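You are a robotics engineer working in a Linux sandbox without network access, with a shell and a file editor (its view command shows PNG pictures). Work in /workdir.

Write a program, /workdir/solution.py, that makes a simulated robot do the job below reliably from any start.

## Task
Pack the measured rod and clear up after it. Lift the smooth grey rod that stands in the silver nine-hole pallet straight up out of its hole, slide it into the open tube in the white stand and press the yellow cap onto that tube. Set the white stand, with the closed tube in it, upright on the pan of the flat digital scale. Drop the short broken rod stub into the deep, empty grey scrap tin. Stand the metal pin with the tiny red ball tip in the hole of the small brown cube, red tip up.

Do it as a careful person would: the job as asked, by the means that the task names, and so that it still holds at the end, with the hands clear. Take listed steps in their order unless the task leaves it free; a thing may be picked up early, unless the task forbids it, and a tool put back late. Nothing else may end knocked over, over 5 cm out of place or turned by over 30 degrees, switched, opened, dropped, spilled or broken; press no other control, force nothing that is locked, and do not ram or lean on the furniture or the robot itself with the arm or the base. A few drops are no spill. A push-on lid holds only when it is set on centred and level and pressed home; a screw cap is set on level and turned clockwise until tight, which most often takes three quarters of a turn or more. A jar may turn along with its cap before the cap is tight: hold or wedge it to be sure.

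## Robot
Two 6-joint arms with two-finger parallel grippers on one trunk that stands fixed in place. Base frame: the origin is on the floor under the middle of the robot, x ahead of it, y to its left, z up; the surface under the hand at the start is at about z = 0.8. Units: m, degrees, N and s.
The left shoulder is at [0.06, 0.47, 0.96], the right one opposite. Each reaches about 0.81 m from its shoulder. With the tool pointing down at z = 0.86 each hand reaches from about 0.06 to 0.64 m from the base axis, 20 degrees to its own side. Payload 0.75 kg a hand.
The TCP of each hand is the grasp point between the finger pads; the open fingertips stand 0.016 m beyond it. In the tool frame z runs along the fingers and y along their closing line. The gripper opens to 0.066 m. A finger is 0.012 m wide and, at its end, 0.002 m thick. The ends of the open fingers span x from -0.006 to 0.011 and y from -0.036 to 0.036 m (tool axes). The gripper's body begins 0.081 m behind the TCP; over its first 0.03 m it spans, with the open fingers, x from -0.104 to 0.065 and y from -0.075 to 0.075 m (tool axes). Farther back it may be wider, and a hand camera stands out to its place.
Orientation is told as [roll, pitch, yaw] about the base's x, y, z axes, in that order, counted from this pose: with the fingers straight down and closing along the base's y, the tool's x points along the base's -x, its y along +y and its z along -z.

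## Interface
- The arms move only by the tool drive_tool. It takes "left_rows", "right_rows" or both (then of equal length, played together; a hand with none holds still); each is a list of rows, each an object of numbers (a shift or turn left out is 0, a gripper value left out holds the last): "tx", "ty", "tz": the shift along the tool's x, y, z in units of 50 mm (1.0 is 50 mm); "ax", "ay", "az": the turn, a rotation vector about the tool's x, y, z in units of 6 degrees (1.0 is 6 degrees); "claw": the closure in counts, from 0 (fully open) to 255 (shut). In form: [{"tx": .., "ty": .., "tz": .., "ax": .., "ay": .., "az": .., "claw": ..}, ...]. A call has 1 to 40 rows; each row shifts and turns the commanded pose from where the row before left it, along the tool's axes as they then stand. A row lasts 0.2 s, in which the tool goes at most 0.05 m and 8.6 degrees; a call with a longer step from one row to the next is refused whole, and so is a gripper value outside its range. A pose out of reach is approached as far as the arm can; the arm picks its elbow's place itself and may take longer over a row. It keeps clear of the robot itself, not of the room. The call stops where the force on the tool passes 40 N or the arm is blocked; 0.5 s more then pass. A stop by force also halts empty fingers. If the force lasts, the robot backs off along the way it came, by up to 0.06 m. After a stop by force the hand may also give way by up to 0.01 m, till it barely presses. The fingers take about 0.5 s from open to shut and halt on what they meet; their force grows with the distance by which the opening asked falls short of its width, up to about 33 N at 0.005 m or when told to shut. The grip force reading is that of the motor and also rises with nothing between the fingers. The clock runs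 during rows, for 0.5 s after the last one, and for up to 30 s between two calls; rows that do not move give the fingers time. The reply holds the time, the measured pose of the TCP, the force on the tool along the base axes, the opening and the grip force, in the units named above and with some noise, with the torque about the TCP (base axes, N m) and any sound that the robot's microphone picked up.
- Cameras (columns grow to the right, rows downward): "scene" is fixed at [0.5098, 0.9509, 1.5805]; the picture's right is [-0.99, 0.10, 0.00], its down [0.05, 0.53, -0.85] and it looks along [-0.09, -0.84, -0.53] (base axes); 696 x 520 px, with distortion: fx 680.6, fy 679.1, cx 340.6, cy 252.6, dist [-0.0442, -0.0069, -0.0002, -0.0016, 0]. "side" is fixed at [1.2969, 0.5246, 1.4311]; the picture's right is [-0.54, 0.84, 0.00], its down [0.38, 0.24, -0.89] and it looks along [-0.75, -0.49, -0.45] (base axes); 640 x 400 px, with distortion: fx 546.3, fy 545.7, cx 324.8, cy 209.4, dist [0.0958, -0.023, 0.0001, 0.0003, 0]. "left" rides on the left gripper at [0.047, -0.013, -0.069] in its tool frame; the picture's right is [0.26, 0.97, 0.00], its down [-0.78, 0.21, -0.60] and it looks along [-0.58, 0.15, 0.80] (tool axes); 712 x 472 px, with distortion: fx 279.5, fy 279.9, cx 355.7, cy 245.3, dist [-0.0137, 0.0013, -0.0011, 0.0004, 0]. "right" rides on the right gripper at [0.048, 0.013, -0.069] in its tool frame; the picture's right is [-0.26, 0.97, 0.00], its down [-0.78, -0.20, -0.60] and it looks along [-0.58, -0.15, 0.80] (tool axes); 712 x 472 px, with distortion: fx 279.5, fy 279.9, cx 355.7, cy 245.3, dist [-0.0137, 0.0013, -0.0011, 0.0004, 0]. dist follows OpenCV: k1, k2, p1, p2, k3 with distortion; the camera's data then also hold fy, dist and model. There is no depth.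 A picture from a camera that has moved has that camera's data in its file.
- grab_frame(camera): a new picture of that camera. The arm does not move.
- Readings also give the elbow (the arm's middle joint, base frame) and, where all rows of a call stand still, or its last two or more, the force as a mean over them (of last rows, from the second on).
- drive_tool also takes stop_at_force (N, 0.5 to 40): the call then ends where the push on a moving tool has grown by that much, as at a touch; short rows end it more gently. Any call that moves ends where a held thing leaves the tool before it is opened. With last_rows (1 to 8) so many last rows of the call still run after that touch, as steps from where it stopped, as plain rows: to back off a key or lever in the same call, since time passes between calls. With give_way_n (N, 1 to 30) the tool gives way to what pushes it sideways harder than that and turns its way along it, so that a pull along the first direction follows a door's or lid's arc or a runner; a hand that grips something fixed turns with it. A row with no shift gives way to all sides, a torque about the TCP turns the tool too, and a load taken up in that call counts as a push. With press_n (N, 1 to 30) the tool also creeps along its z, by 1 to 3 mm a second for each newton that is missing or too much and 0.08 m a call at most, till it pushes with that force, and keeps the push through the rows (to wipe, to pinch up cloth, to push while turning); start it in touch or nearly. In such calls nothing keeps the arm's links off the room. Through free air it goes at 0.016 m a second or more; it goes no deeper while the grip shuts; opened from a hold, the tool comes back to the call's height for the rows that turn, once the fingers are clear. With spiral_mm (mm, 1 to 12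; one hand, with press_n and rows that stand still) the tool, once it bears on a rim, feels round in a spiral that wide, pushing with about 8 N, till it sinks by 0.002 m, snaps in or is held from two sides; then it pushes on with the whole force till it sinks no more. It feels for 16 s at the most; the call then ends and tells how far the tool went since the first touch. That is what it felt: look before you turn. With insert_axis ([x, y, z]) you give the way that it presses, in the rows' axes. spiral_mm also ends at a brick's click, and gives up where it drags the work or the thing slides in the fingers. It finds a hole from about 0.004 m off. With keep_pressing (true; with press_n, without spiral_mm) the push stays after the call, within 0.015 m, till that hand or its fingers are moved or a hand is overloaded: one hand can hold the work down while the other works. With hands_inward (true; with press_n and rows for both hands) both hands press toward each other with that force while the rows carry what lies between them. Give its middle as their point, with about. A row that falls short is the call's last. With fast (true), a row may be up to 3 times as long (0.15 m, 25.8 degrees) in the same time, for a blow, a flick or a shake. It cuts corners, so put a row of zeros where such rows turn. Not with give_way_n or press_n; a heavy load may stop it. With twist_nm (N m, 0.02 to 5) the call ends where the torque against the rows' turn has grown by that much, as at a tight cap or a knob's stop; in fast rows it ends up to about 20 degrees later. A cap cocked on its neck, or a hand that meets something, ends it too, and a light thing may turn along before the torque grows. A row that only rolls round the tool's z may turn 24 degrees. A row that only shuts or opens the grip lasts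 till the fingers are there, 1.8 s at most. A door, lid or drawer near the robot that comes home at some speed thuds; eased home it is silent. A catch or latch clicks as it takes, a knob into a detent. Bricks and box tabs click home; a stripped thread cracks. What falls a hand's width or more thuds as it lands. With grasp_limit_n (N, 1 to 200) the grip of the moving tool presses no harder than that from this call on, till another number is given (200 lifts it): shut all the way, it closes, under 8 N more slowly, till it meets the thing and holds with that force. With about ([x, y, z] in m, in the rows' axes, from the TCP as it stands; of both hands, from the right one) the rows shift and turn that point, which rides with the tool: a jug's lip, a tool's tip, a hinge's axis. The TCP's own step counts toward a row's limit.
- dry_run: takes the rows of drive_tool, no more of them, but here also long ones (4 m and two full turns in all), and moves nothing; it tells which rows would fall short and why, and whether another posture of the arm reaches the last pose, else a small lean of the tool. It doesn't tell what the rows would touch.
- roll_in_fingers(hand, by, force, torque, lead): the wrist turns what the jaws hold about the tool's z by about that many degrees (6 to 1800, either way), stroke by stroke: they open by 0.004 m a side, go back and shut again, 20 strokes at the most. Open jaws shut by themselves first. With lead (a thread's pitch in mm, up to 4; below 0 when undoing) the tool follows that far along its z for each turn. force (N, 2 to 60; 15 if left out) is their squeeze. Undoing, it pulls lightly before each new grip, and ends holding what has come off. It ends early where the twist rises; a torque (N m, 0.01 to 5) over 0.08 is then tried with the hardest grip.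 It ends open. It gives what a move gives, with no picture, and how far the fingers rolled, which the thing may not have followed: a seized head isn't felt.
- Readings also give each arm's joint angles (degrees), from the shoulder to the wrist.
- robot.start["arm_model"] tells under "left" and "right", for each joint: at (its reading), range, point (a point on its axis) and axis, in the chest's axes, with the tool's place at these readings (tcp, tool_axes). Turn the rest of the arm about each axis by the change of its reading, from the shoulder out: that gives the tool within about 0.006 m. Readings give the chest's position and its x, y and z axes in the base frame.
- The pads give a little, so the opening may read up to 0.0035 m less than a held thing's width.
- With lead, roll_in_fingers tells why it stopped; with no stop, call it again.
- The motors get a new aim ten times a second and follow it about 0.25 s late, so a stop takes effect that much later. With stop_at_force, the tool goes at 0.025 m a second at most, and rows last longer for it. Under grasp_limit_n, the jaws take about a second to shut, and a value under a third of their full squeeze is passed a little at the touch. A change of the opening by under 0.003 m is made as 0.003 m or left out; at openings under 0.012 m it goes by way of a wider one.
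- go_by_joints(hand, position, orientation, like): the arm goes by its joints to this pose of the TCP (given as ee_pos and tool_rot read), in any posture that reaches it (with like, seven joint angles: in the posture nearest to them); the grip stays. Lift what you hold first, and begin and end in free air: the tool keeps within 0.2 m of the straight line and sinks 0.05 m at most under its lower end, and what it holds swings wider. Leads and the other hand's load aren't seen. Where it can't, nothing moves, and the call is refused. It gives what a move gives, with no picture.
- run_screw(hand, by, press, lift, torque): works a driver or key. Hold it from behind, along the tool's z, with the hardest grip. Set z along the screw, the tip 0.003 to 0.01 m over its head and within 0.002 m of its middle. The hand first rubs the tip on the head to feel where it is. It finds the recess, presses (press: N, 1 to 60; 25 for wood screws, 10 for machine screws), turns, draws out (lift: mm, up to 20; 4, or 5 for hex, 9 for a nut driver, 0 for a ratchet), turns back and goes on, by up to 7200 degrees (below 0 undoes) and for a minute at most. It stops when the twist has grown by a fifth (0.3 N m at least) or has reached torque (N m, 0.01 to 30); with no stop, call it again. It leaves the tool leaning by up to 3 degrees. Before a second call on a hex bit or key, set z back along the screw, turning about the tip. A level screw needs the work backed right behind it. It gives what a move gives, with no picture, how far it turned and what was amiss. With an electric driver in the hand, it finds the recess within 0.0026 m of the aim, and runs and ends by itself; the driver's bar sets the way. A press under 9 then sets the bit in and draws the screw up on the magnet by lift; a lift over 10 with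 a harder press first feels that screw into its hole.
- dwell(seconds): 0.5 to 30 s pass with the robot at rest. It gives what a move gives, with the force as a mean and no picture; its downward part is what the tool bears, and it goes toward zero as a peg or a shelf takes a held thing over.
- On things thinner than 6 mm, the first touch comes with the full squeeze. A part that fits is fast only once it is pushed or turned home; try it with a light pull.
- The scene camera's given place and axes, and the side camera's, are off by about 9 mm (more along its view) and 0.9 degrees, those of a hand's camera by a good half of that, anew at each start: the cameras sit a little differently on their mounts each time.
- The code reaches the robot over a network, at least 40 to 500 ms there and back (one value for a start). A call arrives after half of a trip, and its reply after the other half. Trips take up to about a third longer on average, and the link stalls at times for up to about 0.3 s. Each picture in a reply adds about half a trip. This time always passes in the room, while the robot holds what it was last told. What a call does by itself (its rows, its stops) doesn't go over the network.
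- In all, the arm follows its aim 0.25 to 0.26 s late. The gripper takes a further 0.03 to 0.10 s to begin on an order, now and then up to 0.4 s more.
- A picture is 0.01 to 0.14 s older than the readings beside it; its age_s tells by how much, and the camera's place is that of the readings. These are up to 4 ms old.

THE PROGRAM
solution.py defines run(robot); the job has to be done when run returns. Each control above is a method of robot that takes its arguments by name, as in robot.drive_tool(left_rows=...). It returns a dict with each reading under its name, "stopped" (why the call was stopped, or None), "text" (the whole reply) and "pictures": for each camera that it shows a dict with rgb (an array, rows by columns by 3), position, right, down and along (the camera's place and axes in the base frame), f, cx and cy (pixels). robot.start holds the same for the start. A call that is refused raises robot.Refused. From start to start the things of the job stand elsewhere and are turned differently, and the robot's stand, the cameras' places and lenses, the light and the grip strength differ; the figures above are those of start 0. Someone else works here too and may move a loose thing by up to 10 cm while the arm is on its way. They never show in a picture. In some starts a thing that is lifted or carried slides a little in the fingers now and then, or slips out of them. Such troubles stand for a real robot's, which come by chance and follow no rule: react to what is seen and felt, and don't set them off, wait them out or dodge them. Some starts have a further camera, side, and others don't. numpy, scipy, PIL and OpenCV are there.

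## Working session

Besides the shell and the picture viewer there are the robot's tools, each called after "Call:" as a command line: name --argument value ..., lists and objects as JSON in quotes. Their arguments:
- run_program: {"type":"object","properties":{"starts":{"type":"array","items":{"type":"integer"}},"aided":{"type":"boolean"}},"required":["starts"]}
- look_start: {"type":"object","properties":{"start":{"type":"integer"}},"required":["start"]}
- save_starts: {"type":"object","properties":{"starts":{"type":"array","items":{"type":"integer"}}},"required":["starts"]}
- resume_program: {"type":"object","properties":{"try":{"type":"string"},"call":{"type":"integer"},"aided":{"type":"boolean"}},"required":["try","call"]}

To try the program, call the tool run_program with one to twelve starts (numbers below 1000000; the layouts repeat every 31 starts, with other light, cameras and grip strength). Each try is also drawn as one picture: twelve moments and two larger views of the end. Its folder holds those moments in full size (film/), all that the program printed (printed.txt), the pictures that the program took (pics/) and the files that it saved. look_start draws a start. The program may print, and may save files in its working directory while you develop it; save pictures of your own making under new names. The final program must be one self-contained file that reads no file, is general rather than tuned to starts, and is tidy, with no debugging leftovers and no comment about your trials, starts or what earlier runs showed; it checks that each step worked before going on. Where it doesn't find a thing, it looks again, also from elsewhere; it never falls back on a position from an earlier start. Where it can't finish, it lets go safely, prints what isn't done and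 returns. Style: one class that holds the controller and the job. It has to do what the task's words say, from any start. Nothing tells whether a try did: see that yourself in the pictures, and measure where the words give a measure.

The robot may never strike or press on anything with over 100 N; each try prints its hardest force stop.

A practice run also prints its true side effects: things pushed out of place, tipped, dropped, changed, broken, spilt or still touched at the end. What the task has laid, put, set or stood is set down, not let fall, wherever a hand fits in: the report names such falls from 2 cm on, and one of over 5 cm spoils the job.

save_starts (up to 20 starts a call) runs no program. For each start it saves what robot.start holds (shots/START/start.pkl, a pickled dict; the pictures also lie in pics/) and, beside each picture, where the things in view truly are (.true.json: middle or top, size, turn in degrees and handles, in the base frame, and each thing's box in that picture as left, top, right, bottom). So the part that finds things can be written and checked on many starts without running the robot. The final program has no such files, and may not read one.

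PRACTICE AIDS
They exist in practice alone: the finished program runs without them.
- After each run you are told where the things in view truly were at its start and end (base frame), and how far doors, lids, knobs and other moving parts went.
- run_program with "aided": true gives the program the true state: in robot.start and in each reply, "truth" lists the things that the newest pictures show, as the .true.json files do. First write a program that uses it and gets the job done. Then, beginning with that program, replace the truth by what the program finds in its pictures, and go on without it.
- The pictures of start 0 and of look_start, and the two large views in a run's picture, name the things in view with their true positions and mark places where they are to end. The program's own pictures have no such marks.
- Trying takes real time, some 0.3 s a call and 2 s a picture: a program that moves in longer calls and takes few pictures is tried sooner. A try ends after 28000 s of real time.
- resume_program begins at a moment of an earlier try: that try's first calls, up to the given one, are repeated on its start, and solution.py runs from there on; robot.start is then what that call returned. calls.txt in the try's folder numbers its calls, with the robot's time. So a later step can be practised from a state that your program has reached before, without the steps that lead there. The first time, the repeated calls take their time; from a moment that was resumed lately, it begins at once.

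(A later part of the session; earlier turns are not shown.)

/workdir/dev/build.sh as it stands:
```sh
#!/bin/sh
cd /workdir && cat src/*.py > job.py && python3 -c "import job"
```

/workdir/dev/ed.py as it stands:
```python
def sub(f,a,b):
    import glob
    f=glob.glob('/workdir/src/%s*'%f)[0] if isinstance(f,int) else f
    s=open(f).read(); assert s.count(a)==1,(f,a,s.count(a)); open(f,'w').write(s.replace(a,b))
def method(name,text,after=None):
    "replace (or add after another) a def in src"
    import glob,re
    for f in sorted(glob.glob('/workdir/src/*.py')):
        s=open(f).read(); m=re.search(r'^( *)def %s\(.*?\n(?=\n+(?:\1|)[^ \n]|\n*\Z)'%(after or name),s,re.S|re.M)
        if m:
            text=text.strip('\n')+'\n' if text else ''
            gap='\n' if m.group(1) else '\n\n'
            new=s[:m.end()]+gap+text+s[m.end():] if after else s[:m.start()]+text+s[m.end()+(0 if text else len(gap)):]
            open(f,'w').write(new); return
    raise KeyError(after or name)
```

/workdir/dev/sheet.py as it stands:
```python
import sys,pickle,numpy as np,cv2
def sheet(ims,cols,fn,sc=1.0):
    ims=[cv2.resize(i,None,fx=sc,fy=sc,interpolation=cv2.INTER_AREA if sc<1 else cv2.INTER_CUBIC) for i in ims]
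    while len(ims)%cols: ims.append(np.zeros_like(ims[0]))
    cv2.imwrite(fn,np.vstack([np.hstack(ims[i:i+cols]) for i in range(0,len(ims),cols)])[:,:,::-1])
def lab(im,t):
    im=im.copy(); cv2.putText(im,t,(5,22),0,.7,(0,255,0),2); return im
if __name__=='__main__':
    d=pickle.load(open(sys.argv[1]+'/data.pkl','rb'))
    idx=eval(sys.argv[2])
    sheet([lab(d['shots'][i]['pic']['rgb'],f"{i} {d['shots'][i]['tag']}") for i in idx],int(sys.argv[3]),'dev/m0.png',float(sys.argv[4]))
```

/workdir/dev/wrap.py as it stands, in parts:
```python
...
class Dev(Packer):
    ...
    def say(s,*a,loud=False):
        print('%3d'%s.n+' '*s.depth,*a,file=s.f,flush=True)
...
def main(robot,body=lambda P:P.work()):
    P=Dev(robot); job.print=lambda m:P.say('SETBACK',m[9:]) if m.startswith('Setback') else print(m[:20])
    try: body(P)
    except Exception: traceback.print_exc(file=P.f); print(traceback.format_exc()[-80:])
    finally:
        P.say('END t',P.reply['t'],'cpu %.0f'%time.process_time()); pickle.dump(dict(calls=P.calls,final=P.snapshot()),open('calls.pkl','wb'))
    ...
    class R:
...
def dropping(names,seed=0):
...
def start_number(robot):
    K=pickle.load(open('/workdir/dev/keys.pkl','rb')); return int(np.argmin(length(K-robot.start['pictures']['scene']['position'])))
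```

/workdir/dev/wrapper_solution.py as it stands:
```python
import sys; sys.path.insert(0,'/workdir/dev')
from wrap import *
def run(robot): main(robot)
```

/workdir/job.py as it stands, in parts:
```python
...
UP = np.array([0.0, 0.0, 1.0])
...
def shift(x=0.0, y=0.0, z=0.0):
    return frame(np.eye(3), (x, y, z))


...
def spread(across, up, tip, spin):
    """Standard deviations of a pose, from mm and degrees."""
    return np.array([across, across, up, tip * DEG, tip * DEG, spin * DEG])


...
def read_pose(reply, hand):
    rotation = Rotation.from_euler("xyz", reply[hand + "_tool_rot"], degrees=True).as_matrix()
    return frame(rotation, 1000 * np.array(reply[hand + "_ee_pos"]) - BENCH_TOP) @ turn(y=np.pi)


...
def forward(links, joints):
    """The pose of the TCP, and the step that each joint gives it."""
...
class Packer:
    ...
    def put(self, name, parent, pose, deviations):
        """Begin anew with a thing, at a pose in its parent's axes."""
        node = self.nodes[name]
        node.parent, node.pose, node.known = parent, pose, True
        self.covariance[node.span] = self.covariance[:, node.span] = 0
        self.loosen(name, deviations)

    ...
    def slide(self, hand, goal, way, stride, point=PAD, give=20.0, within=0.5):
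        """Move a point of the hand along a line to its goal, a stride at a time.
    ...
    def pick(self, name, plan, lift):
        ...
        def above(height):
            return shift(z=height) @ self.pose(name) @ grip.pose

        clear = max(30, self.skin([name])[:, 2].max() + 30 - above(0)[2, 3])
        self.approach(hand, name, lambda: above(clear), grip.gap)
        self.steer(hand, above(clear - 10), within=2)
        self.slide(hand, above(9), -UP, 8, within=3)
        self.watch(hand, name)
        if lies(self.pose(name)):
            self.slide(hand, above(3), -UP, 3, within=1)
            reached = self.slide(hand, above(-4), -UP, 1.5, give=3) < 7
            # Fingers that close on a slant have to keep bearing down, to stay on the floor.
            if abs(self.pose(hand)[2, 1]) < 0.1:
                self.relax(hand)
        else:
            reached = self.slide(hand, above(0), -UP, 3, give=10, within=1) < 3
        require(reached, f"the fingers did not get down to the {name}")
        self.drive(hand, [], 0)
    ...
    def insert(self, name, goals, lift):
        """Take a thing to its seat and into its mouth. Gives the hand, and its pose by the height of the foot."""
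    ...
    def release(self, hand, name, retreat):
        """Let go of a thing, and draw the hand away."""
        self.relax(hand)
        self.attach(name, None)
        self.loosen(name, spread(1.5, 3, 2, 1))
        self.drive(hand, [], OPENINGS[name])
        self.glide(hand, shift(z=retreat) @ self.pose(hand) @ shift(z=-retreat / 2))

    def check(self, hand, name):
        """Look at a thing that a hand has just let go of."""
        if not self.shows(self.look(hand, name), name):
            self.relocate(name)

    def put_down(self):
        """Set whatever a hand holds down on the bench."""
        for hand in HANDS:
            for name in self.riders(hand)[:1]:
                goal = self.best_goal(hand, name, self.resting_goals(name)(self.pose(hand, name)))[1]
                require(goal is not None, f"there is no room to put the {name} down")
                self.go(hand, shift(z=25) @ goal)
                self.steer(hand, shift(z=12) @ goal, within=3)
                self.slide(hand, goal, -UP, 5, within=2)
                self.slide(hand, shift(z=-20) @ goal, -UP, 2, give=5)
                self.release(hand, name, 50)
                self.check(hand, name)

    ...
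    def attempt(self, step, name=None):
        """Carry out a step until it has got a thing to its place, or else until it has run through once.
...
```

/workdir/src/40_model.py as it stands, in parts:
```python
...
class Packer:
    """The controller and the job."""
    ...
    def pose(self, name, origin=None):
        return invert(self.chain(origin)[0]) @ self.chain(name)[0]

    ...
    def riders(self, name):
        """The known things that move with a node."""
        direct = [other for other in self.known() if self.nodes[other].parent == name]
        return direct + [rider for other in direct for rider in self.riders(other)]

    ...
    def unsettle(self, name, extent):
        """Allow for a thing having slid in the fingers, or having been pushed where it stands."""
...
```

```bash
cd /workdir/dev; W=170 ./lg 26_21 0 135 "^ *[0-9]* *\. \|slide\|steer" | head -90
```

```text
0 > stand_pin
0 > plan pin
0 JOINTS plan pin r 124.9 h54 g19 rel80 roll-12 0s
0 > relocate pin
0 > confirm pin
2 PIC 1 r pallet 0.93 scale 1.00 stand 0.99 cube 0.00 tin 0.89 cap 1.00 tube 0.83 pin 0.74 
2 < confirm True
2 > plan pin
2 JOINTS plan pin r 124.9 h54 g19 rel80 roll-12 0s
2 > plan pin
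2 JOINTS plan pin r 123.2 h54 g19 rel80 roll-12 1s
2 > pick pin 8
3 STOPPED stopped in row 19 (right hand): the force on the tool passed its limit at 40 N (the readings are from after the stop); the commanded pose is now the measured on
5 PIC 2 r pallet 0.95 pin 0.78 
10 PIC 3 r pallet 1.00!32 pin 0.75 
22 PIC 4 r pin 0.26!17 | pin in hand [54.3 0.0 21.8] ax [79.7 -0.0]
26 < pick right 
26 JOINTS pick pin [ 31 15 120 -20 43 -39]
28 PIC 5 r pallet 0.48 pin 0.52 | pin in hand [54.3 0.0 21.8] ax [79.7 -0.0]
28 > relocate cube
28 > confirm cube
30 PIC 6 r pallet 0.00!54 scale 1.00 stand 0.97 cap 0.83 pin 0.39 cube 1.00 | pin in hand [54.3 0.0 21.8] ax [79.7 -0.0]
30 < confirm True
31 > enter right pin
38 PIC 7 r pallet 0.50 cube 0.92 pin 0.59 | pin in hand [54.4 0.0 21.8] ax [79.7 -0.0]
56 PIC 8 r cube 1.00 pin 0.45 | pin in hand [54.3 0.0 21.8] ax [79.7 -0.0]
56 < enter True 
56 JOINTS enter pin [ 58 43 92 -51 107 146]
61 > release right pin 45
65 PIC 9 r pallet 0.67 pin 0.77 
65 > scrap_stub
65 > search stub
68 PIC 10 l scale 1.00 cube 0.00!53 tin 0.84 
71 PIC 11 l scale 0.99 tin 0.99 
74 PIC 12 r scale 1.00 stand 0.63 tin 0.93 cap 0.91 tube 0.93 
77 PIC 13 l scale 1.00 stand 0.69 tin 0.92 cap 0.88 tube 0.88 
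77 > find stub
77 < find True 
79 PIC 14 l pallet 0.67 scale 0.96 stand 1.00 cube 0.00!41 tin 0.95 cap 0.94 tube 0.80 stub 0.80 
81 PIC 15 l stand 0.97 cube 0.00!57 tin 0.84 pin 0.75 stub 0.80 
81 > plan stub
81 JOINTS plan stub l 7.3 h18 g30 rel-75 roll-0 3s
81 > pick stub 5
83 PIC 16 l tin 0.88 stub 0.84 
87 PIC 17 l tin 0.69 stub 0.61 
96 PIC 18 l stub 0.53!16 | stub in hand [-17.6 0.0 16.5] ax [-75.0 -0.0]
98 < pick left 
98 JOINTS pick stub [-61 36 84 14 52 -54]
99 STOPPED stopped in row 5 (left hand): the held thing left the tool; the commanded pose is now the measured one
99 NOTE heard thud
100 SETBACK the stub slipped out of the fingers.
100 > scrap_stub
100 > search stub
102 PIC 19 l tin 0.94 
105 PIC 20 l scale 1.00 stand 0.94 tin 0.91 cap 1.00 tube 0.67 
108 PIC 21 r scale 1.00 stand 0.62 tin 0.93 cap 0.81 tube 0.86 
110 PIC 22 r scale 1.00 tin 0.89 
110 > find stub
110 < find False cpu 2.3
113 PIC 23 l scale 1.00 stand 0.69 tin 0.93 cap 0.85 tube 0.87 
116 PIC 24 r pallet 0.91!38 scale 0.99!24 tin 0.86!13 
119 PIC 25 l scale 0.79 tin 0.83 
119 > find stub
119 < find False cpu 3.4
122 PIC 26 r scale 1.00 stand 0.71 cube 0.00!60 tin 0.93 cap 0.97 pin 0.69 
125 PIC 27 l tin 0.92 
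128 PIC 28 r pallet 0.00!44 scale 0.92 stand 0.97 
131 PIC 29 l scale 0.83 tin 0.73 
131 > find stub
131 < find False cpu 4.5
134 PIC 30 r pallet 0.67!32 cube 0.00!41 pin 0.79 
```

```bash
cd /workdir/dev && cat >> wrap.py <<'EOF'
def edge_drop(far):
    "let the stand slip on its way, so that the hand stops about far mm from its start"
    F0=Dev.follow; todo=[1]
    def follow(s,hand,path,gap=None,afresh=False):
        if afresh and todo and s.riders(hand)[:1]==['stand']:
            todo.clear(); Y=[forward(s.links[hand],q)[0][1,3]-read_pose(s.reply,hand)[1,3] for q in path]; k=int(np.argmin(np.abs(np.array(Y)-far))); R=s.robot
            class H:
                Refused=R.Refused
                def drive_tool(h,**a):
                    rows=a[hand+'_rows']; rows[-3]['claw']=60; rows[-2]['claw']=255; s.robot=R; return R.drive_tool(**a)
            s.robot=H(); s.say('DROP stand at',round(Y[k])); Packer.follow(s,hand,path[:k+1],gap,afresh); path=path[k+1:]
        return F0(s,hand,path,gap,afresh)
    Dev.follow=follow
EOF
cd /workdir && cat > solution.py <<'EOF'
import sys; sys.path.insert(0,'/workdir/dev')
from wrap import *
def body(P):
    P.attempt(P.survey); P.attempt(P.pack_rod,'rod'); P.attempt(P.cap_tube,'cap')
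    P.searches['stand']=1; job.ATTEMPTS=4
    P.attempt(P.weigh_stand,'stand')
def run(robot):
    n=start_number(robot); dropping(['cap'],n); edge_drop({2:58,4:66,6:74,9:82,12:62,18:70}[n]); main(robot,body)
EOF
```

```text
(no output)
```

Call:
run_program --starts '[2,4,6,9,12,18]' --aided true

```text
start 2: the program ran to its end; ended at 498 s after 248 calls; force stops 0; side effects: none; picture: runs/027_start2/film.png
truly, at the start (base frame, m): carbide rod blank middle [0.5, -0.326, 0.894], turned -180.0 degrees; yellow cap packing tube top [0.531, -0.2, 0.809], turned -180.0 degrees; packing tube middle [0.531, -0.2, 0.85], turned -180.0 degrees; tube stand middle [0.531, -0.2, 0.82], turned -180.0 degrees; flat digital scale pan top [0.569, -0.05, 0.818], turned -90.0 degrees; broken rod stub middle [0.353, -0.013, 0.815], turned 133.0 degrees; carbide scrap tin middle [0.49, 0.124, 0.838], turned 64.0 degrees; ruby tipped master pin middle [0.436, -0.33, 0.869], turned -180.0 degrees; master pin stand bore top [0.351, -0.25, 0.808], turned -180.0 degrees; aluminium rod pallet middle [0.463, -0.368, 0.833], turned -180.0 degrees; master pin stand middle [0.351, -0.25, 0.82], turned -180.0 degrees; flat digital scale tare button middle [0.465, -0.105, 0.819], slid to -0.0 (shut 0.0, open 0.002); oil felt tin middle [0.361, 0.23, 0.808], turned -180.0 degrees; tube cap middle [0.401, -0.18, 0.814], turned -180.0 degrees; flat digital scale middle [0.551, -0.05, 0.809], turned -90.0 degrees; felt oiling block middle [0.371, 0.35, 0.812], turned -165.0 degrees
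truly, at the end (base frame, m): carbide rod blank middle [0.564, -0.049, 0.878], turned -177.0 degrees; yellow cap packing tube top [0.564, -0.049, 0.827], turned -140.0 degrees; packing tube middle [0.564, -0.049, 0.868], turned -140.0 degrees; tube stand middle [0.564, -0.05, 0.838], turned -165.0 degrees; flat digital scale pan top [0.571, -0.039, 0.818], turned -90.0 degrees; broken rod stub middle [0.353, -0.013, 0.815], turned 133.0 degrees; carbide scrap tin middle [0.49, 0.124, 0.838], turned 64.0 degrees; ruby tipped master pin middle [0.435, -0.33, 0.869], turned 180.0 degrees; master pin stand bore top [0.351, -0.25, 0.808], turned -180.0 degrees; tube cap middle [0.564, -0.049, 0.919], turned -91.0 degrees; flat digital scale middle [0.553, -0.039, 0.809], turned -90.0 degrees; flat digital scale tare button middle [0.467, -0.095, 0.819], slid to -0.0 (shut 0.0, open 0.002); rubber stamp middle [0.35, 0.5, 0.839], turned -100.0 degrees; steel setting block middle [0.732, -0.182, 0.811], turned -180.0 degrees; felt oiling block middle [0.371, 0.35, 0.812], turned -165.0 degrees; master pin stand middle [0.351, -0.25, 0.82], turned -180.0 degrees
truly, parts that move: flat digital scale tare button slides from 0 (shut) to 2 (open) mm: -0 at the start, -0 to -0 on the way, -0 at the end; ink pad lid turns from 0 (shut) to 180 (open) degrees: 180 at the start, 180 to 180 on the way, 180 at the end

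start 4: the program ran to its end; ended at 624 s after 343 calls; force stops 1, the hardest at 40 N; side effects: none; picture: runs/027_start4/film.png
truly, at the start (base frame, m): carbide rod blank middle [0.5, -0.326, 0.894], turned 180.0 degrees; yellow cap packing tube top [0.53, -0.2, 0.809], turned 180.0 degrees; packing tube middle [0.53, -0.2, 0.85], turned 180.0 degrees; tube stand middle [0.53, -0.2, 0.82], turned 180.0 degrees; flat digital scale pan top [0.568, -0.05, 0.818], turned -90.0 degrees; broken rod stub middle [0.372, -0.11, 0.815], turned 64.0 degrees; carbide scrap tin middle [0.451, 0.112, 0.838], turned 102.0 degrees; ruby tipped master pin middle [0.436, -0.331, 0.869], turned 180.0 degrees; master pin stand bore top [0.35, -0.25, 0.808], turned 180.0 degrees; flat digital scale tare button middle [0.464, -0.105, 0.819], slid to -0.0 (shut 0.0, open 0.002); tube cap middle [0.4, -0.18, 0.814], turned 180.0 degrees; master pin stand middle [0.35, -0.25, 0.82], turned 180.0 degrees; oil felt tin middle [0.36, 0.23, 0.808], turned 180.0 degrees; flat digital scale middle [0.55, -0.05, 0.809], turned -90.0 degrees; aluminium rod pallet middle [0.463, -0.368, 0.833], turned 180.0 degrees; felt oiling block middle [0.37, 0.35, 0.812], turned -165.0 degrees
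truly, at the end (base frame, m): carbide rod blank middle [0.561, -0.047, 0.878], turned 166.0 degrees; yellow cap packing tube top [0.56, -0.048, 0.827], turned 177.0 degrees; packing tube middle [0.56, -0.048, 0.868], turned 177.0 degrees; tube stand middle [0.561, -0.049, 0.838], turned -164.0 degrees; flat digital scale pan top [0.57, -0.04, 0.818], turned -89.0 degrees; broken rod stub middle [0.373, -0.108, 0.815], turned 65.0 degrees; carbide scrap tin middle [0.451, 0.112, 0.838], turned 102.0 degrees; ruby tipped master pin middle [0.435, -0.331, 0.869], turned 180.0 degrees; master pin stand bore top [0.35, -0.25, 0.808], turned 180.0 degrees; tube cap middle [0.56, -0.048, 0.919], turned -7.0 degrees; flat digital scale middle [0.552, -0.04, 0.809], turned -89.0 degrees; flat digital scale tare button middle [0.467, -0.096, 0.819], slid to -0.0 (shut 0.0, open 0.002); rubber stamp middle [0.35, 0.5, 0.839], turned -100.0 degrees; steel setting block middle [0.732, -0.182, 0.811], turned 180.0 degrees; felt oiling block middle [0.37, 0.35, 0.812], turned -165.0 degrees; master pin stand middle [0.35, -0.25, 0.82], turned 180.0 degrees
truly, parts that move: flat digital scale tare button slides from 0 (shut) to 2 (open) mm: -0 at the start, -0 to -0 on the way, -0 at the end; ink pad lid turns from 0 (shut) to 180 (open) degrees: 180 at the start, 180 to 180 on the way, 180 at the end

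start 6: the program ran to its end; ended at 455 s after 247 calls; force stops 0; side effects: none; picture: runs/027_start6/film.png
truly, at the start (base frame, m): carbide rod blank middle [0.519, -0.399, 0.894], turned 180.0 degrees; yellow cap packing tube top [0.55, -0.272, 0.809], turned 180.0 degrees; packing tube middle [0.55, -0.272, 0.85], turned 180.0 degrees; tube stand middle [0.55, -0.272, 0.82], turned 180.0 degrees; flat digital scale pan top [0.588, -0.122, 0.818], turned -90.0 degrees; broken rod stub middle [0.434, -0.085, 0.815], turned -17.0 degrees; carbide scrap tin middle [0.467, 0.027, 0.838], turned 167.0 degrees; ruby tipped master pin middle [0.455, -0.404, 0.869], turned 180.0 degrees; master pin stand bore top [0.37, -0.322, 0.808], turned 180.0 degrees; aluminium rod pallet middle [0.482, -0.441, 0.833], turned 180.0 degrees; rubber stamp middle [0.4, 0.55, 0.839], turned -100.0 degrees; master pin stand middle [0.37, -0.322, 0.82], turned 180.0 degrees; machine hatch door middle [0.39, -0.646, 1.366], slid to 0.0 (shut 0.0, open 0.37); bench brush middle [0.617, 0.497, 0.822], turned -160.0 degrees; tube cap middle [0.42, -0.252, 0.814], turned 180.0 degrees; felt oiling block middle [0.39, 0.278, 0.812], turned -165.0 degrees
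truly, at the end (base frame, m): carbide rod blank middle [0.592, -0.107, 0.878], turned -169.0 degrees; yellow cap packing tube top [0.592, -0.108, 0.827], turned -141.0 degrees; packing tube middle [0.592, -0.108, 0.868], turned -141.0 degrees; tube stand middle [0.592, -0.108, 0.838], turned -164.0 degrees; flat digital scale pan top [0.59, -0.109, 0.818], turned -88.0 degrees; broken rod stub middle [0.434, -0.085, 0.815], turned -17.0 degrees; carbide scrap tin middle [0.467, 0.027, 0.838], turned 167.0 degrees; ruby tipped master pin middle [0.454, -0.404, 0.869], turned 180.0 degrees; master pin stand bore top [0.37, -0.322, 0.808], turned 180.0 degrees; tube cap middle [0.592, -0.108, 0.919], turned -90.0 degrees; flat digital scale middle [0.572, -0.11, 0.809], turned -88.0 degrees; flat digital scale tare button middle [0.487, -0.167, 0.819], slid to -0.0 (shut 0.0, open 0.002); steel setting block middle [0.782, -0.132, 0.811], turned 180.0 degrees; rubber stamp middle [0.4, 0.55, 0.839], turned -100.0 degrees; master pin stand middle [0.37, -0.322, 0.82], turned 180.0 degrees; felt oiling block middle [0.39, 0.278, 0.812], turned -165.0 degrees
truly, parts that move: machine hatch door slides from 0 (shut) to 370 (open) mm: 0 at the start, 0 to 0 on the way, 0 at the end; chuck jaw slides from 0 (shut) to 3 (open) mm: -0 at the start, -0 to -0 on the way, -0 at the end; flat digital scale tare button slides from 0 (shut) to 2 (open) mm: -0 at the start, -0 to -0 on the way, -0 at the end; ink pad lid turns from 0 (shut) to 180 (open) degrees: 180 at the start, 180 to 180 on the way, 180 at the end

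start 9: the program ran to its end; ended at 786 s after 458 calls; force stops 0; side effects: none; picture: runs/027_start9/film.png
truly, at the start (base frame, m): carbide rod blank middle [0.519, -0.208, 0.894], turned 180.0 degrees; yellow cap packing tube top [0.55, -0.081, 0.809], turned 180.0 degrees; packing tube middle [0.55, -0.081, 0.85], turned 180.0 degrees; tube stand middle [0.55, -0.081, 0.82], turned 180.0 degrees; flat digital scale pan top [0.588, 0.069, 0.818], turned -90.0 degrees; broken rod stub middle [0.383, 0.14, 0.815], turned -34.0 degrees; carbide scrap tin middle [0.379, 0.22, 0.838], turned 27.0 degrees; ruby tipped master pin middle [0.455, -0.213, 0.869], turned 180.0 degrees; master pin stand bore top [0.37, -0.131, 0.808], turned 180.0 degrees; master pin stand middle [0.37, -0.131, 0.82], turned 180.0 degrees; tube cap middle [0.42, -0.061, 0.814], turned 180.0 degrees; aluminium rod pallet middle [0.482, -0.25, 0.833], turned 180.0 degrees; flat digital scale tare button middle [0.484, 0.014, 0.819], slid to -0.0 (shut 0.0, open 0.002); oil felt tin middle [0.38, 0.349, 0.808], turned 180.0 degrees; flat digital scale middle [0.57, 0.069, 0.809], turned -90.0 degrees
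truly, at the end (base frame, m): carbide rod blank middle [0.57, 0.051, 0.878], turned -150.0 degrees; yellow cap packing tube top [0.571, 0.05, 0.827], turned -138.0 degrees; packing tube middle [0.571, 0.05, 0.868], turned -138.0 degrees; tube stand middle [0.571, 0.049, 0.838], turned -121.0 degrees; flat digital scale pan top [0.588, 0.069, 0.818], turned -90.0 degrees; broken rod stub middle [0.383, 0.14, 0.815], turned -34.0 degrees; carbide scrap tin middle [0.379, 0.22, 0.838], turned 27.0 degrees; ruby tipped master pin middle [0.454, -0.213, 0.869], turned 180.0 degrees; master pin stand bore top [0.37, -0.131, 0.808], turned 180.0 degrees; tube cap middle [0.571, 0.05, 0.919], turned -96.0 degrees; flat digital scale tare button middle [0.484, 0.014, 0.819], slid to -0.0 (shut 0.0, open 0.002); flat digital scale middle [0.57, 0.069, 0.809], turned -90.0 degrees; master pin stand middle [0.37, -0.131, 0.82], turned 180.0 degrees; aluminium rod pallet middle [0.482, -0.25, 0.833], turned 180.0 degrees; felt oiling block middle [0.39, 0.469, 0.812], turned -165.0 degrees; oil felt tin middle [0.38, 0.349, 0.808], turned 180.0 degrees
truly, parts that move: flat digital scale tare button slides from 0 (shut) to 2 (open) mm: -0 at the start, -0 to -0 on the way, -0 at the end; ink pad lid turns from 0 (shut) to 180 (open) degrees: 180 at the start, 180 to 180 on the way, 180 at the end; machine hatch door slides from 0 (shut) to 370 (open) mm: 0 at the start, 0 to 0 on the way, 0 at the end; chuck jaw slides from 0 (shut) to 3 (open) mm: -0 at the start, -0 to -0 on the way, -0 at the end; measuring spindle turns from 0 (shut) to 360 (open) degrees: 0 at the start, 0 to 0 on the way, 0 at the end

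start 12: the program ran to its end; ended at 489 s after 246 calls; force stops 0; side effects: none; picture: runs/027_start12/film.png
truly, at the start (base frame, m): carbide rod blank middle [0.512, -0.326, 0.894], turned -180.0 degrees; yellow cap packing tube top [0.542, -0.2, 0.809], turned -180.0 degrees; packing tube middle [0.542, -0.2, 0.85], turned -180.0 degrees; tube stand middle [0.542, -0.2, 0.82], turned -180.0 degrees; flat digital scale pan top [0.58, -0.05, 0.818], turned -90.0 degrees; broken rod stub middle [0.351, -0.003, 0.815], turned -59.0 degrees; carbide scrap tin middle [0.435, 0.101, 0.838], turned 171.0 degrees; ruby tipped master pin middle [0.448, -0.33, 0.869], turned -180.0 degrees; master pin stand bore top [0.362, -0.25, 0.808], turned -180.0 degrees; aluminium rod pallet middle [0.475, -0.368, 0.833], turned -180.0 degrees; master pin stand middle [0.362, -0.25, 0.82], turned -180.0 degrees; tube cap middle [0.412, -0.18, 0.814], turned -180.0 degrees; flat digital scale tare button middle [0.476, -0.105, 0.819], slid to -0.0 (shut 0.0, open 0.002); oil felt tin middle [0.372, 0.23, 0.808], turned -180.0 degrees; flat digital scale middle [0.562, -0.05, 0.809], turned -90.0 degrees; steel setting block middle [0.732, -0.182, 0.811], turned -180.0 degrees
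truly, at the end (base frame, m): carbide rod blank middle [0.573, -0.051, 0.878], turned -157.0 degrees; yellow cap packing tube top [0.573, -0.051, 0.827], turned -151.0 degrees; packing tube middle [0.573, -0.051, 0.868], turned -151.0 degrees; tube stand middle [0.573, -0.051, 0.838], turned -164.0 degrees; flat digital scale pan top [0.581, -0.043, 0.818], turned -89.0 degrees; broken rod stub middle [0.351, -0.003, 0.815], turned -59.0 degrees; carbide scrap tin middle [0.435, 0.101, 0.838], turned 171.0 degrees; ruby tipped master pin middle [0.447, -0.33, 0.869], turned 180.0 degrees; master pin stand bore top [0.362, -0.25, 0.808], turned -180.0 degrees; tube cap middle [0.573, -0.051, 0.919], turned -99.0 degrees; flat digital scale middle [0.563, -0.043, 0.809], turned -89.0 degrees; flat digital scale tare button middle [0.478, -0.099, 0.819], slid to -0.0 (shut 0.0, open 0.002); steel setting block middle [0.732, -0.182, 0.811], turned -180.0 degrees; rubber stamp middle [0.35, 0.5, 0.839], turned -100.0 degrees; master pin stand middle [0.362, -0.25, 0.82], turned -180.0 degrees; felt oiling block middle [0.382, 0.35, 0.812], turned -165.0 degrees
truly, parts that move: flat digital scale tare button slides from 0 (shut) to 2 (open) mm: -0 at the start, -0 to -0 on the way, -0 at the end; ink pad lid turns from 0 (shut) to 180 (open) degrees: 180 at the start, 180 to 180 on the way, 180 at the end

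start 18: the program ran to its end; ended at 715 s after 242 calls; force stops 0; side effects: tube/cap on the floor; picture: runs/027_start18/film.png
truly, at the start (base frame, m): carbide rod blank middle [0.519, -0.283, 0.894], turned -180.0 degrees; yellow cap packing tube top [0.55, -0.157, 0.809], turned -180.0 degrees; packing tube middle [0.55, -0.157, 0.85], turned -180.0 degrees; tube stand middle [0.55, -0.157, 0.82], turned -180.0 degrees; flat digital scale pan top [0.588, -0.007, 0.818], turned -90.0 degrees; broken rod stub middle [0.399, -0.025, 0.815], turned -101.0 degrees; carbide scrap tin middle [0.393, 0.129, 0.838], turned -88.0 degrees; ruby tipped master pin middle [0.455, -0.287, 0.869], turned -180.0 degrees; master pin stand bore top [0.37, -0.207, 0.808], turned -180.0 degrees; master pin stand middle [0.37, -0.207, 0.82], turned -180.0 degrees; aluminium rod pallet middle [0.482, -0.325, 0.833], turned -180.0 degrees; tube cap middle [0.42, -0.137, 0.814], turned -180.0 degrees; flat digital scale tare button middle [0.484, -0.062, 0.819], slid to -0.0 (shut 0.0, open 0.002); oil felt tin middle [0.38, 0.273, 0.808], turned -180.0 degrees; flat digital scale middle [0.57, -0.007, 0.809], turned -90.0 degrees; felt oiling block middle [0.39, 0.393, 0.812], turned -165.0 degrees
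truly, at the end (base frame, m): carbide rod blank middle [0.55, -0.157, 0.86], turned -169.0 degrees; yellow cap packing tube top [0.55, -0.157, 0.809], turned 180.0 degrees; packing tube middle [0.55, -0.157, 0.85], turned 180.0 degrees; tube stand middle [0.55, -0.157, 0.82], turned 180.0 degrees; flat digital scale pan top [0.588, -0.007, 0.818], turned -90.0 degrees; broken rod stub middle [0.399, -0.025, 0.815], turned -101.0 degrees; carbide scrap tin middle [0.393, 0.129, 0.838], turned -88.0 degrees; ruby tipped master pin middle [0.454, -0.287, 0.869], turned 180.0 degrees; master pin stand bore top [0.37, -0.207, 0.808], turned -180.0 degrees; aluminium rod pallet middle [0.482, -0.325, 0.833], turned 180.0 degrees; rubber stamp middle [0.4, 0.5, 0.839], turned -100.0 degrees; felt oiling block middle [0.39, 0.393, 0.812], turned -165.0 degrees; master pin stand middle [0.37, -0.207, 0.82], turned -180.0 degrees; oil felt tin middle [0.38, 0.273, 0.808], turned -180.0 degrees; steel setting block middle [0.782, -0.182, 0.811], turned -180.0 degrees; flat digital scale tare button middle [0.484, -0.062, 0.819], slid to -0.0 (shut 0.0, open 0.002)
truly, parts that move: flat digital scale tare button slides from 0 (shut) to 2 (open) mm: -0 at the start, -0 to -0 on the way, -0 at the end; ink pad lid turns from 0 (shut) to 180 (open) degrees: 180 at the start, 180 to 180 on the way, 180 at the end; machine hatch door slides from 0 (shut) to 370 (open) mm: 0 at the start, 0 to 0 on the way, 0 at the end
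```

```bash
cd /workdir/dev; for n in 2 4 6 9 12 18; do echo "== $n"; grep "SETBACK\|DROP\|STOPPED\|JOINTS plan [cs]\|< enter" ../runs/027_start$n/log.txt | tr -s ' ' | cut -c1-90 | sed 's/JOINTS //; s/SETBACK the//' | paste -sd'|' ; done
```

```text
== 2
 85 < enter True | 98 plan cap r 2.7 h18 g48 rel15 roll-0 0s|113 DROP cap [391.4 -175.7 148.8]|117  cap slipped out of the fingers.|134 plan cap r 2.8 h18 g48 rel15 roll-0 0s|175 < enter True |183 plan stand r 7.4 h g60 rel35 roll-0 0s|201 DROP stand at 66|203  stand slipped out of the fingers.|218 plan stand r 10.0 h g60 rel35 roll-1 0s
== 4
 82 < enter True | 95 plan cap r 2.8 h18 g48 rel15 roll-0 0s|109 DROP cap [451.7 -183.5 147.0]|113  cap slipped out of the fingers.|128 plan cap None inf 0s|130 plan cap None inf 0s|130 plan cap r 19.3 h10.2 g48 rel-130 roll0 3s|159  cap had to be set down anew for a better grip.|161 plan cap None inf 0s|163 plan cap None inf 0s|163 plan cap r 14.3 h13 g48 rel-84 roll0 1s|198  cap had to be set down anew for a better grip.|200 plan cap r 12.5 h18 g48 rel48 roll-0 0s|214 STOPPED stopped in row 3 (right hand): the force on the tool passed its limit at 40 N |216  fingers did not get down to the cap.|219 plan cap r 113.9 h18 g48 rel50 roll-0 0s|221 plan cap r 113.8 h18 g48 rel49 roll-0 0s|221 plan cap r 113.9 h18 g48 rel-84 roll0 2s|265 < enter True |276 plan stand r 7.2 h g60 rel35 roll-0 0s|294 DROP stand at 67|296  stand slipped out of the fingers.|311 plan stand r 8.9 h g60 rel35 roll-0 0s
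== 6
 84 < enter True | 97 plan cap r 2.8 h18 g48 rel15 roll0 0s|111 DROP cap [435.5 -242.5 146.6]|115  cap slipped out of the fingers.|129 plan cap r 3.2 h18 g48 rel15 roll-0 0s|172 < enter True |181 plan stand r 6.3 h g60 rel35 roll-0 0s|198 DROP stand at 66|200  stand slipped out of the fingers.|216 plan stand r 8.2 h g60 rel35 roll-0 0s
== 9
 85 < enter True | 99 plan cap r 5.3 h18 g48 rel30 roll-0 1s|115 DROP cap [463.5 -62.3 151.0]|119  cap slipped out of the fingers.|138 plan cap None inf 0s|140 plan cap None inf 0s|140 plan cap r 32.8 h18 g48 rel-80 roll23 0s|172  cap had to be set down anew for a better grip.|174 plan cap r 14.0 h13 g48 rel55 roll-0 0s|188  fingers did not get down to the cap.|190 plan cap r 14.6 h13 g48 rel50 roll-0 0s|245 < enter False |274  tube is not where it was.|316 < enter False |353 < enter False |376 < enter True |387 plan stand r 13.8 h g60 rel45 roll0 1s|403 DROP stand at 81|405  stand slipped out of the fingers.|426 plan stand r 13.3 h g60 rel45 roll-0 1s
== 12
 80 < enter True | 93 plan cap r 2.9 h18 g48 rel20 roll-0 0s|108 DROP cap [420.0 -181.7 149.2]|112  cap slipped out of the fingers.|128 plan cap r 3.0 h18 g48 rel20 roll-0 0s|172 < enter True |181 plan stand r 7.6 h g60 rel35 roll0 0s|198 DROP stand at 68|200  stand slipped out of the fingers.|216 plan stand r 10.2 h g60 rel35 roll-0 0s
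== 18
 95 < enter False |118 < enter True |131 plan cap r 3.6 h18 g48 rel25 roll0 1s|145 DROP cap [423.1 -136.2 150.8]|149  cap slipped out of the fingers.|195  cap was not found.|242  cap was not found.|242  cap was not found.|242  cap was not found.|242  cap was not found.|242  cap was not found.|242  cap was not found.|242  cap was not found.|242  cap was not found.|242  cap was not found.|242  cap was not found.|242  cap was not found.|242  cap was not found.
```

```bash
cd /workdir/dev && W=150 ./lg 27_4 200 219; W=150 ./lg 27_9 174 190; ./py show.py "27_4:44,45,46,47 27_9:39,40,41,42" 3 0.65
```

```text
200 PIC 48 r pallet 0.96 scale 0.98 stand 0.90 cube 1.00 tube 0.80 rod 0.61 stub 0.95!21 cap 0.82 
200 < confirm True
200 > plan cap
200 JOINTS plan cap r 12.5 h18 g48 rel48 roll-0 0s
200 > pick cap 5
201 . r 36 [377.9 -176.2 54.0] lag [-0.7 -1.6 -4.3] gap 47.7 Fz 5 
202 PIC 49 r scale 0.97 cap 0.95!22 
202 > steer right
203 . r 2 [379.0 -174.6 43.3] lag [-1.1 -2.1 -5.6] gap 47.7 Fz 5 miss [0.2 -0.1 -0.3] rot [0.3 -0.0 -0.0] 
203 > slide right 8
204 . r 1 [379.2 -175.3 38.2] lag [-1.5 -1.6 -4.9] gap 47.7 Fz 6 miss [0.6 0.4 -17.1] rot [0.1 -0.2 -0.0] 
205 . r 5 [379.5 -175.5 29.0] lag [-1.6 -0.5 -3.4] gap 47.7 Fz 5 miss [0.6 0.8 -7.9] rot [0.3 -0.2 -0.1] 
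206 . r 4 [380.0 -174.8 23.0] lag [-2.1 -0.3 -3.5] gap 47.7 Fz 5 miss [-0.2 0.8 -1.9] rot [0.2 -0.3 -0.2] 
206 < slide 1.9 
207 PIC 50 r scale 0.81 cap 0.94 
207 > slide right 3
208 . r 1 [380.4 -174.7 21.9] lag [-2.2 -0.7 -4.8] gap 47.7 Fz 6 miss [0.7 1.7 -6.7] rot [-0.2 0.5 0.2] 
209 . r 2 [379.8 -174.6 18.4] lag [-2.0 0.2 -4.3] gap 47.9 Fz 7 miss [1.0 1.1 -3.2] rot [-0.3 0.6 0.1] 
210 . r 2 [379.9 -174.1 18.4] lag [-2.3 0.5 -6.8] gap 48.3 Fz 12 miss [0.5 0.9 -3.1] rot [-0.4 0.4 0.2] 
211 . r 2 [380.0 -174.0 18.3] lag [-2.6 0.9 -9.2] gap 48.9 Fz 17 miss [0.3 0.9 -3.1] rot [-0.4 0.3 0.0] 
212 . r 2 [380.2 -173.6 18.2] lag [-3.1 1.1 -11.4] gap 49.4 Fz 23 miss [-0.1 0.9 -3.0] rot [-0.4 -0.1 -0.3] 
213 . r 2 [380.5 -173.3 18.1] lag [-3.9 1.1 -13.7] gap 49.6 Fz 27 miss [-0.5 0.9 -2.9] rot [-0.5 -0.3 -0.5] 
214 STOPPED stopped in row 3 (right hand): the force on the tool passed its limit at 40 N (the readings are from after the stop); the commanded pose i
214 . r 2 [380.7 -172.3 18.6] lag [0.0 0.0 0.0] gap 47.7 Fz -0 miss [-1.5 0.5 -3.5] rot [-0.6 -0.8 -0.7] 
214 < slide 3.5 
214 > slide right 1.5
215 . r 1 [380.9 -171.9 18.7] lag [-0.8 -1.2 -4.9] gap 50.5 Fz 5 miss [-1.9 0.5 -10.6] rot [-0.7 -0.9 -0.8] 
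216 . r 1 [381.0 -171.6 18.8] lag [-1.7 -2.2 -6.4] gap 51.0 Fz 8 miss [-2.3 0.4 -10.6] rot [-0.9 -1.1 -0.9] 
216 < slide 10.6 
216 SETBACK the fingers did not get down to the cap.
216 > cap_tube
216 > orient_cap
216 > confirm cap
218 . r 32 [339.0 -172.4 142.5] lag [-1.0 0.4 -5.7] gap 65.7 Fz 7 
219 PIC 51 r pallet 0.95 scale 0.97 stand 0.90 cube 0.97 tube 0.82 rod 0.58 stub 0.95!18 cap 0.69 
219 < confirm True
219 > plan cap
219 JOINTS plan cap r 113.9 h18 g48 rel50 roll-0 0s
219 > relocate cap
219 > confirm cap
174 PIC 42 r scale 0.94 stand 0.90 tin 0.93 stub 0.94 cap 0.94 
174 < confirm True
174 > plan cap
174 JOINTS plan cap r 14.0 h13 g48 rel55 roll-0 0s
174 > pick cap 5
175 . r 33 [367.9 -16.3 60.0] lag [-2.2 -2.4 -8.5] gap 48.0 Fz 5 
176 PIC 43 r stub 0.94 cap 0.99 
176 > steer right
177 . r 2 [363.0 -16.1 47.8] lag [-0.9 1.1 -5.6] gap 48.0 Fz 2 miss [0.9 -1.9 -0.1] rot [-0.1 0.2 0.1] 
178 . r 1 [364.7 -14.5 47.5] lag [1.6 -0.7 -5.1] gap 48.0 Fz 3 miss [-1.3 -1.1 0.1] rot [-0.1 0.1 0.2] 
178 > slide right 8
179 . r 1 [365.1 -15.5 43.7] lag [-0.6 -3.3 -9.3] gap 48.0 Fz 5 miss [-0.6 -0.3 -18.9] rot [-0.1 0.1 0.1] 
180 . r 5 [365.8 -15.0 35.0] lag [-1.2 -4.1 -8.6] gap 48.0 Fz 4 miss [-1.3 0.1 -10.2] rot [-0.2 0.1 0.1] 
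181 . r 5 [366.6 -14.8 27.3] lag [-2.3 -4.8 -8.9] gap 48.0 Fz 6 miss [-1.9 0.8 -2.5] rot [-0.1 0.1 0.1] 
181 < slide 2.5 
182 PIC 44 r cap 0.97 
182 > slide right 3
183 . r 1 [366.6 -14.8 24.6] lag [-2.3 -4.9 -9.2] gap 48.0 Fz 6 miss [-1.8 0.6 -6.1] rot [-0.7 0.1 -0.4] 
184 . r 2 [366.0 -16.4 21.8] lag [-2.5 -4.1 -9.4] gap 48.0 Fz 6 miss [-0.2 0.9 -3.4] rot [-0.6 0.1 -0.4] 
185 . r 2 [366.0 -17.2 18.5] lag [-2.8 -3.0 -8.7] gap 48.0 Fz 7 miss [0.7 1.2 0.0] rot [-0.5 0.2 -0.4] 
185 < slide -0.0 
185 > slide right 1.5
186 . r 1 [366.2 -16.7 18.4] lag [-3.1 -3.6 -10.4] gap 47.6 Fz 8 miss [0.1 1.2 -6.9] rot [-0.6 -0.0 -0.5] 
187 . r 1 [366.3 -16.6 18.6] lag [-3.8 -3.5 -12.2] gap 47.6 Fz 10 miss [-0.1 1.2 -7.2] rot [-0.6 -0.0 -0.5] 
187 < slide 7.2 
188 . r 1 [366.7 -16.0 20.1] lag [0.2 1.2 4.3] gap 48.0 Fz -1 
188 SETBACK the fingers did not get down to the cap.
188 > cap_tube
188 > orient_cap
188 > confirm cap
189 . r 34 [349.1 -53.1 138.9] lag [-1.6 -1.7 -7.9] gap 66.0 Fz 6 
190 PIC 45 r scale 0.91 stand 0.90 tin 0.93 stub 0.93 cap 0.94 
190 < confirm True
190 > plan cap
190 JOINTS plan cap r 14.6 h13 g48 rel50 roll-0 0s
190 > pick cap 5
```

View /workdir/dev/m0.png

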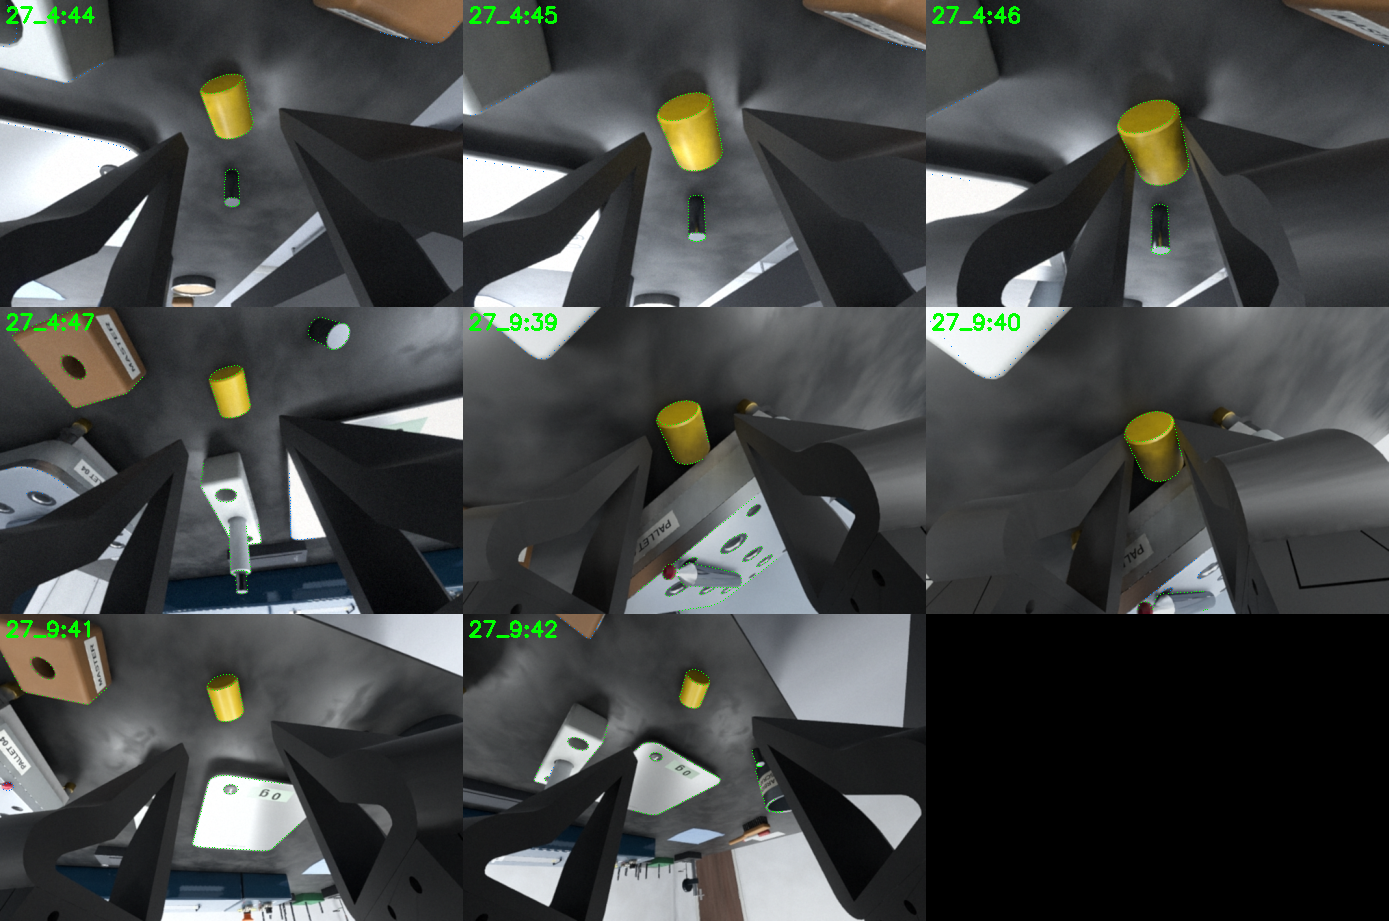

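```bash
cd /workdir/dev && cat > /tmp/e19.py <<'EOF'
from ed import *
sub(60,"""                self.release(hand, name, 50)
                self.check(hand, name)""","""                rest = shift(z=-6) @ goal @ self.pose(name, hand)
                self.release(hand, name, 50)
                self.put(name, None, rest, spread(0.3, 0.3, 0.3, 0.3))
                self.unsettle(name, 0.5)
                self.check(hand, name)""")
sub(60,"self.slide(hand, above(3), -UP, 3, within=1)","self.slide(hand, above(3), -UP, 3, give=6, within=1)")
EOF
./py /tmp/e19.py && sh build.sh; W=150 ./lg 27_9 403 426 "^ *[0-9]* *\. [rl] [1-9][0-9]" | head -24;  W=150 ./lg 27_2 201 203; W=130 ./lg 27_9 206 376 "^ *[0-9]* *\. \|slide\|steer"
```

```text
403 . r 2 [529.5 -78.4 48.1] lag [5.5 1.1 24.6] gap 40.0 Fz -5 miss [-1.3 0.2 -7.6] rot [-0.6 -0.8 0.4] 
403 < slide -7.6 
403 < pick right 
403 JOINTS pick stand [ 50 44 75 -53 42 83]
403 DROP stand at 81
405 . r 0 [538.8 4.7 86.4] lag [0.8 -0.1 -4.0] gap 60.0 Fz 3 
405 SETBACK the stand slipped out of the fingers.
405 > weigh_stand
405 > search stand
408 PIC 70 l scale 0.88!24 cube 1.00!32 pin 0.78 
410 PIC 71 l scale 0.89 tin 0.68 stub 0.94 
413 PIC 72 l scale 0.88 tin 0.73 stub 1.00 
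416 PIC 73 r pallet 0.97 scale 1.00 cube 0.92 pin 0.80 
416 > find stand
416 < find True 
418 PIC 74 r scale 0.92!13 tin 0.60!13 cap 0.91!15 tube 1.00 stub 0.72 stand 0.96 
421 PIC 75 l pallet 0.89 cube 0.92 cap 0.78 tube 0.85 pin 0.70 stand 0.99 
421 > relocate scale
421 > confirm scale
424 PIC 76 l stand 0.99 tin 0.76 scale 1.00 
424 < confirm True
425 > scale_in_view
426 < scale_in_view True 
426 > plan stand
201 . r 2 [504.2 -193.0 38.9] lag [8.1 5.5 27.2] gap 39.9 Fz -14 miss [0.9 -2.0 0.8] rot [-0.2 -1.2 0.7] 
201 < slide 0.8 
201 < pick right 
201 JOINTS pick stand [ 40 30 99 -45 30 75]
201 DROP stand at 66
203 . r 0 [531.9 -126.4 77.4] lag [-0.3 2.9 -3.5] gap 60.0 Fz 5 
203 SETBACK the stand slipped out of the fingers.
203 > weigh_stand
203 > search stand
206 PIC 48 r cap 0.76 | cap in hand [10.6 -0.3 13.1] ax [51.9 -0.4]
208 < pick right 
208 JOINTS pick cap [ 64 34 96 -48 27 -108]
211 PIC 49 r rod 0.95 tube 0.94 cap 0.69 | cap in hand [11.2 0.0 11.9] ax [52.9 -0.6]
211 > enter right cap
217 PIC 50 r tube 0.61 cap 0.60 | cap in hand [11.3 0.0 11.8] ax [52.8 -0.5]
239 PIC 51 r scale 1.00 tube 0.78!17 cap 0.66 | cap in hand [11.4 0.1 11.7] ax [52.8 -0.5]
245 PIC 52 r scale 1.00 tube 0.96 cap 0.72 | cap in hand [11.4 0.1 11.6] ax [52.8 -0.5]
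245 < enter False 
245 JOINTS enter cap [ 51 39 72 -58 46 84]
245 > enter right cap
253 PIC 53 r tube 0.63 cap 0.59 | cap in hand [11.4 0.1 11.6] ax [52.8 -0.5]
274 PIC 54 r scale 1.00 tube 0.00!64 cap 0.66 | cap in hand [11.4 0.1 11.6] ax [52.9 -0.5]
274 SETBACK the tube is not where it was.
274 > cap_tube
276 PIC 55 r rod 0.94 tube 1.00 cap 0.72 | cap in hand [11.4 0.1 11.6] ax [52.9 -0.5]
276 > enter right cap
283 PIC 56 r tube 0.74 cap 0.59 | cap in hand [11.4 0.1 11.5] ax [52.9 -0.5]
307 PIC 57 r stand 0.95 tube 0.00!50 cap 0.67 | cap in hand [11.4 0.1 11.5] ax [52.9 -0.5]
316 PIC 58 r rod 0.75 tube 0.92 cap 0.73 | cap in hand [11.4 0.1 11.5] ax [53.0 -0.4]
316 < enter False 
316 JOINTS enter cap [ 52 46 56 -54 64 86]
316 > enter right cap
323 PIC 59 r tube 0.75 cap 0.61 | cap in hand [11.4 0.1 11.5] ax [53.0 -0.4]
347 PIC 60 r stand 0.98 tube 0.00!56 cap 0.66 | cap in hand [11.5 0.1 11.5] ax [53.0 -0.4]
353 PIC 61 r stand 0.96 tube 0.93 cap 0.72 | cap in hand [11.5 0.1 11.4] ax [53.0 -0.4]
353 < enter False 
353 JOINTS enter cap [ 52 47 57 -55 63 88]
353 > enter right cap
360 PIC 62 r tube 0.71 cap 0.61 | cap in hand [11.5 0.1 11.4] ax [53.0 -0.4]
376 PIC 63 r stand 1.00 tube 0.94 cap 0.78 | cap in hand [11.5 0.1 11.4] ax [53.0 -0.4]
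376 < enter True 
376 JOINTS enter cap [ 53 48 60 -58 60 92]
```

```bash
cd /workdir && cp dev/wrapper_solution.py solution.py && dev/fk 3
```

```text
3: plan rod r 2.6 h84 g34 rel30 roll0 1s [ 34 10 103 -3 38 6] [41 28 72 3 50 -6] plan cap r 3.6 h18 g48 rel25 roll0 0s [ 62 38 83 -29 57 93] [43 35 71 -7 50 17] plan stand r 10.8 h g60 rel45 roll0 1s [ 54 39 86 -59 42 96] release stand [ 45 40 64 20 34 -28] plan stub l 4.2 h18 g30 rel5 roll0 3s [-51 34 86 5 58 -69] plan pin r 10.1 h54 g26 rel45 roll0 1s [ 51 47 61 -28 107 -39] [ 33 26 98 46 74 -122] t 0.0 cpu 7 
```

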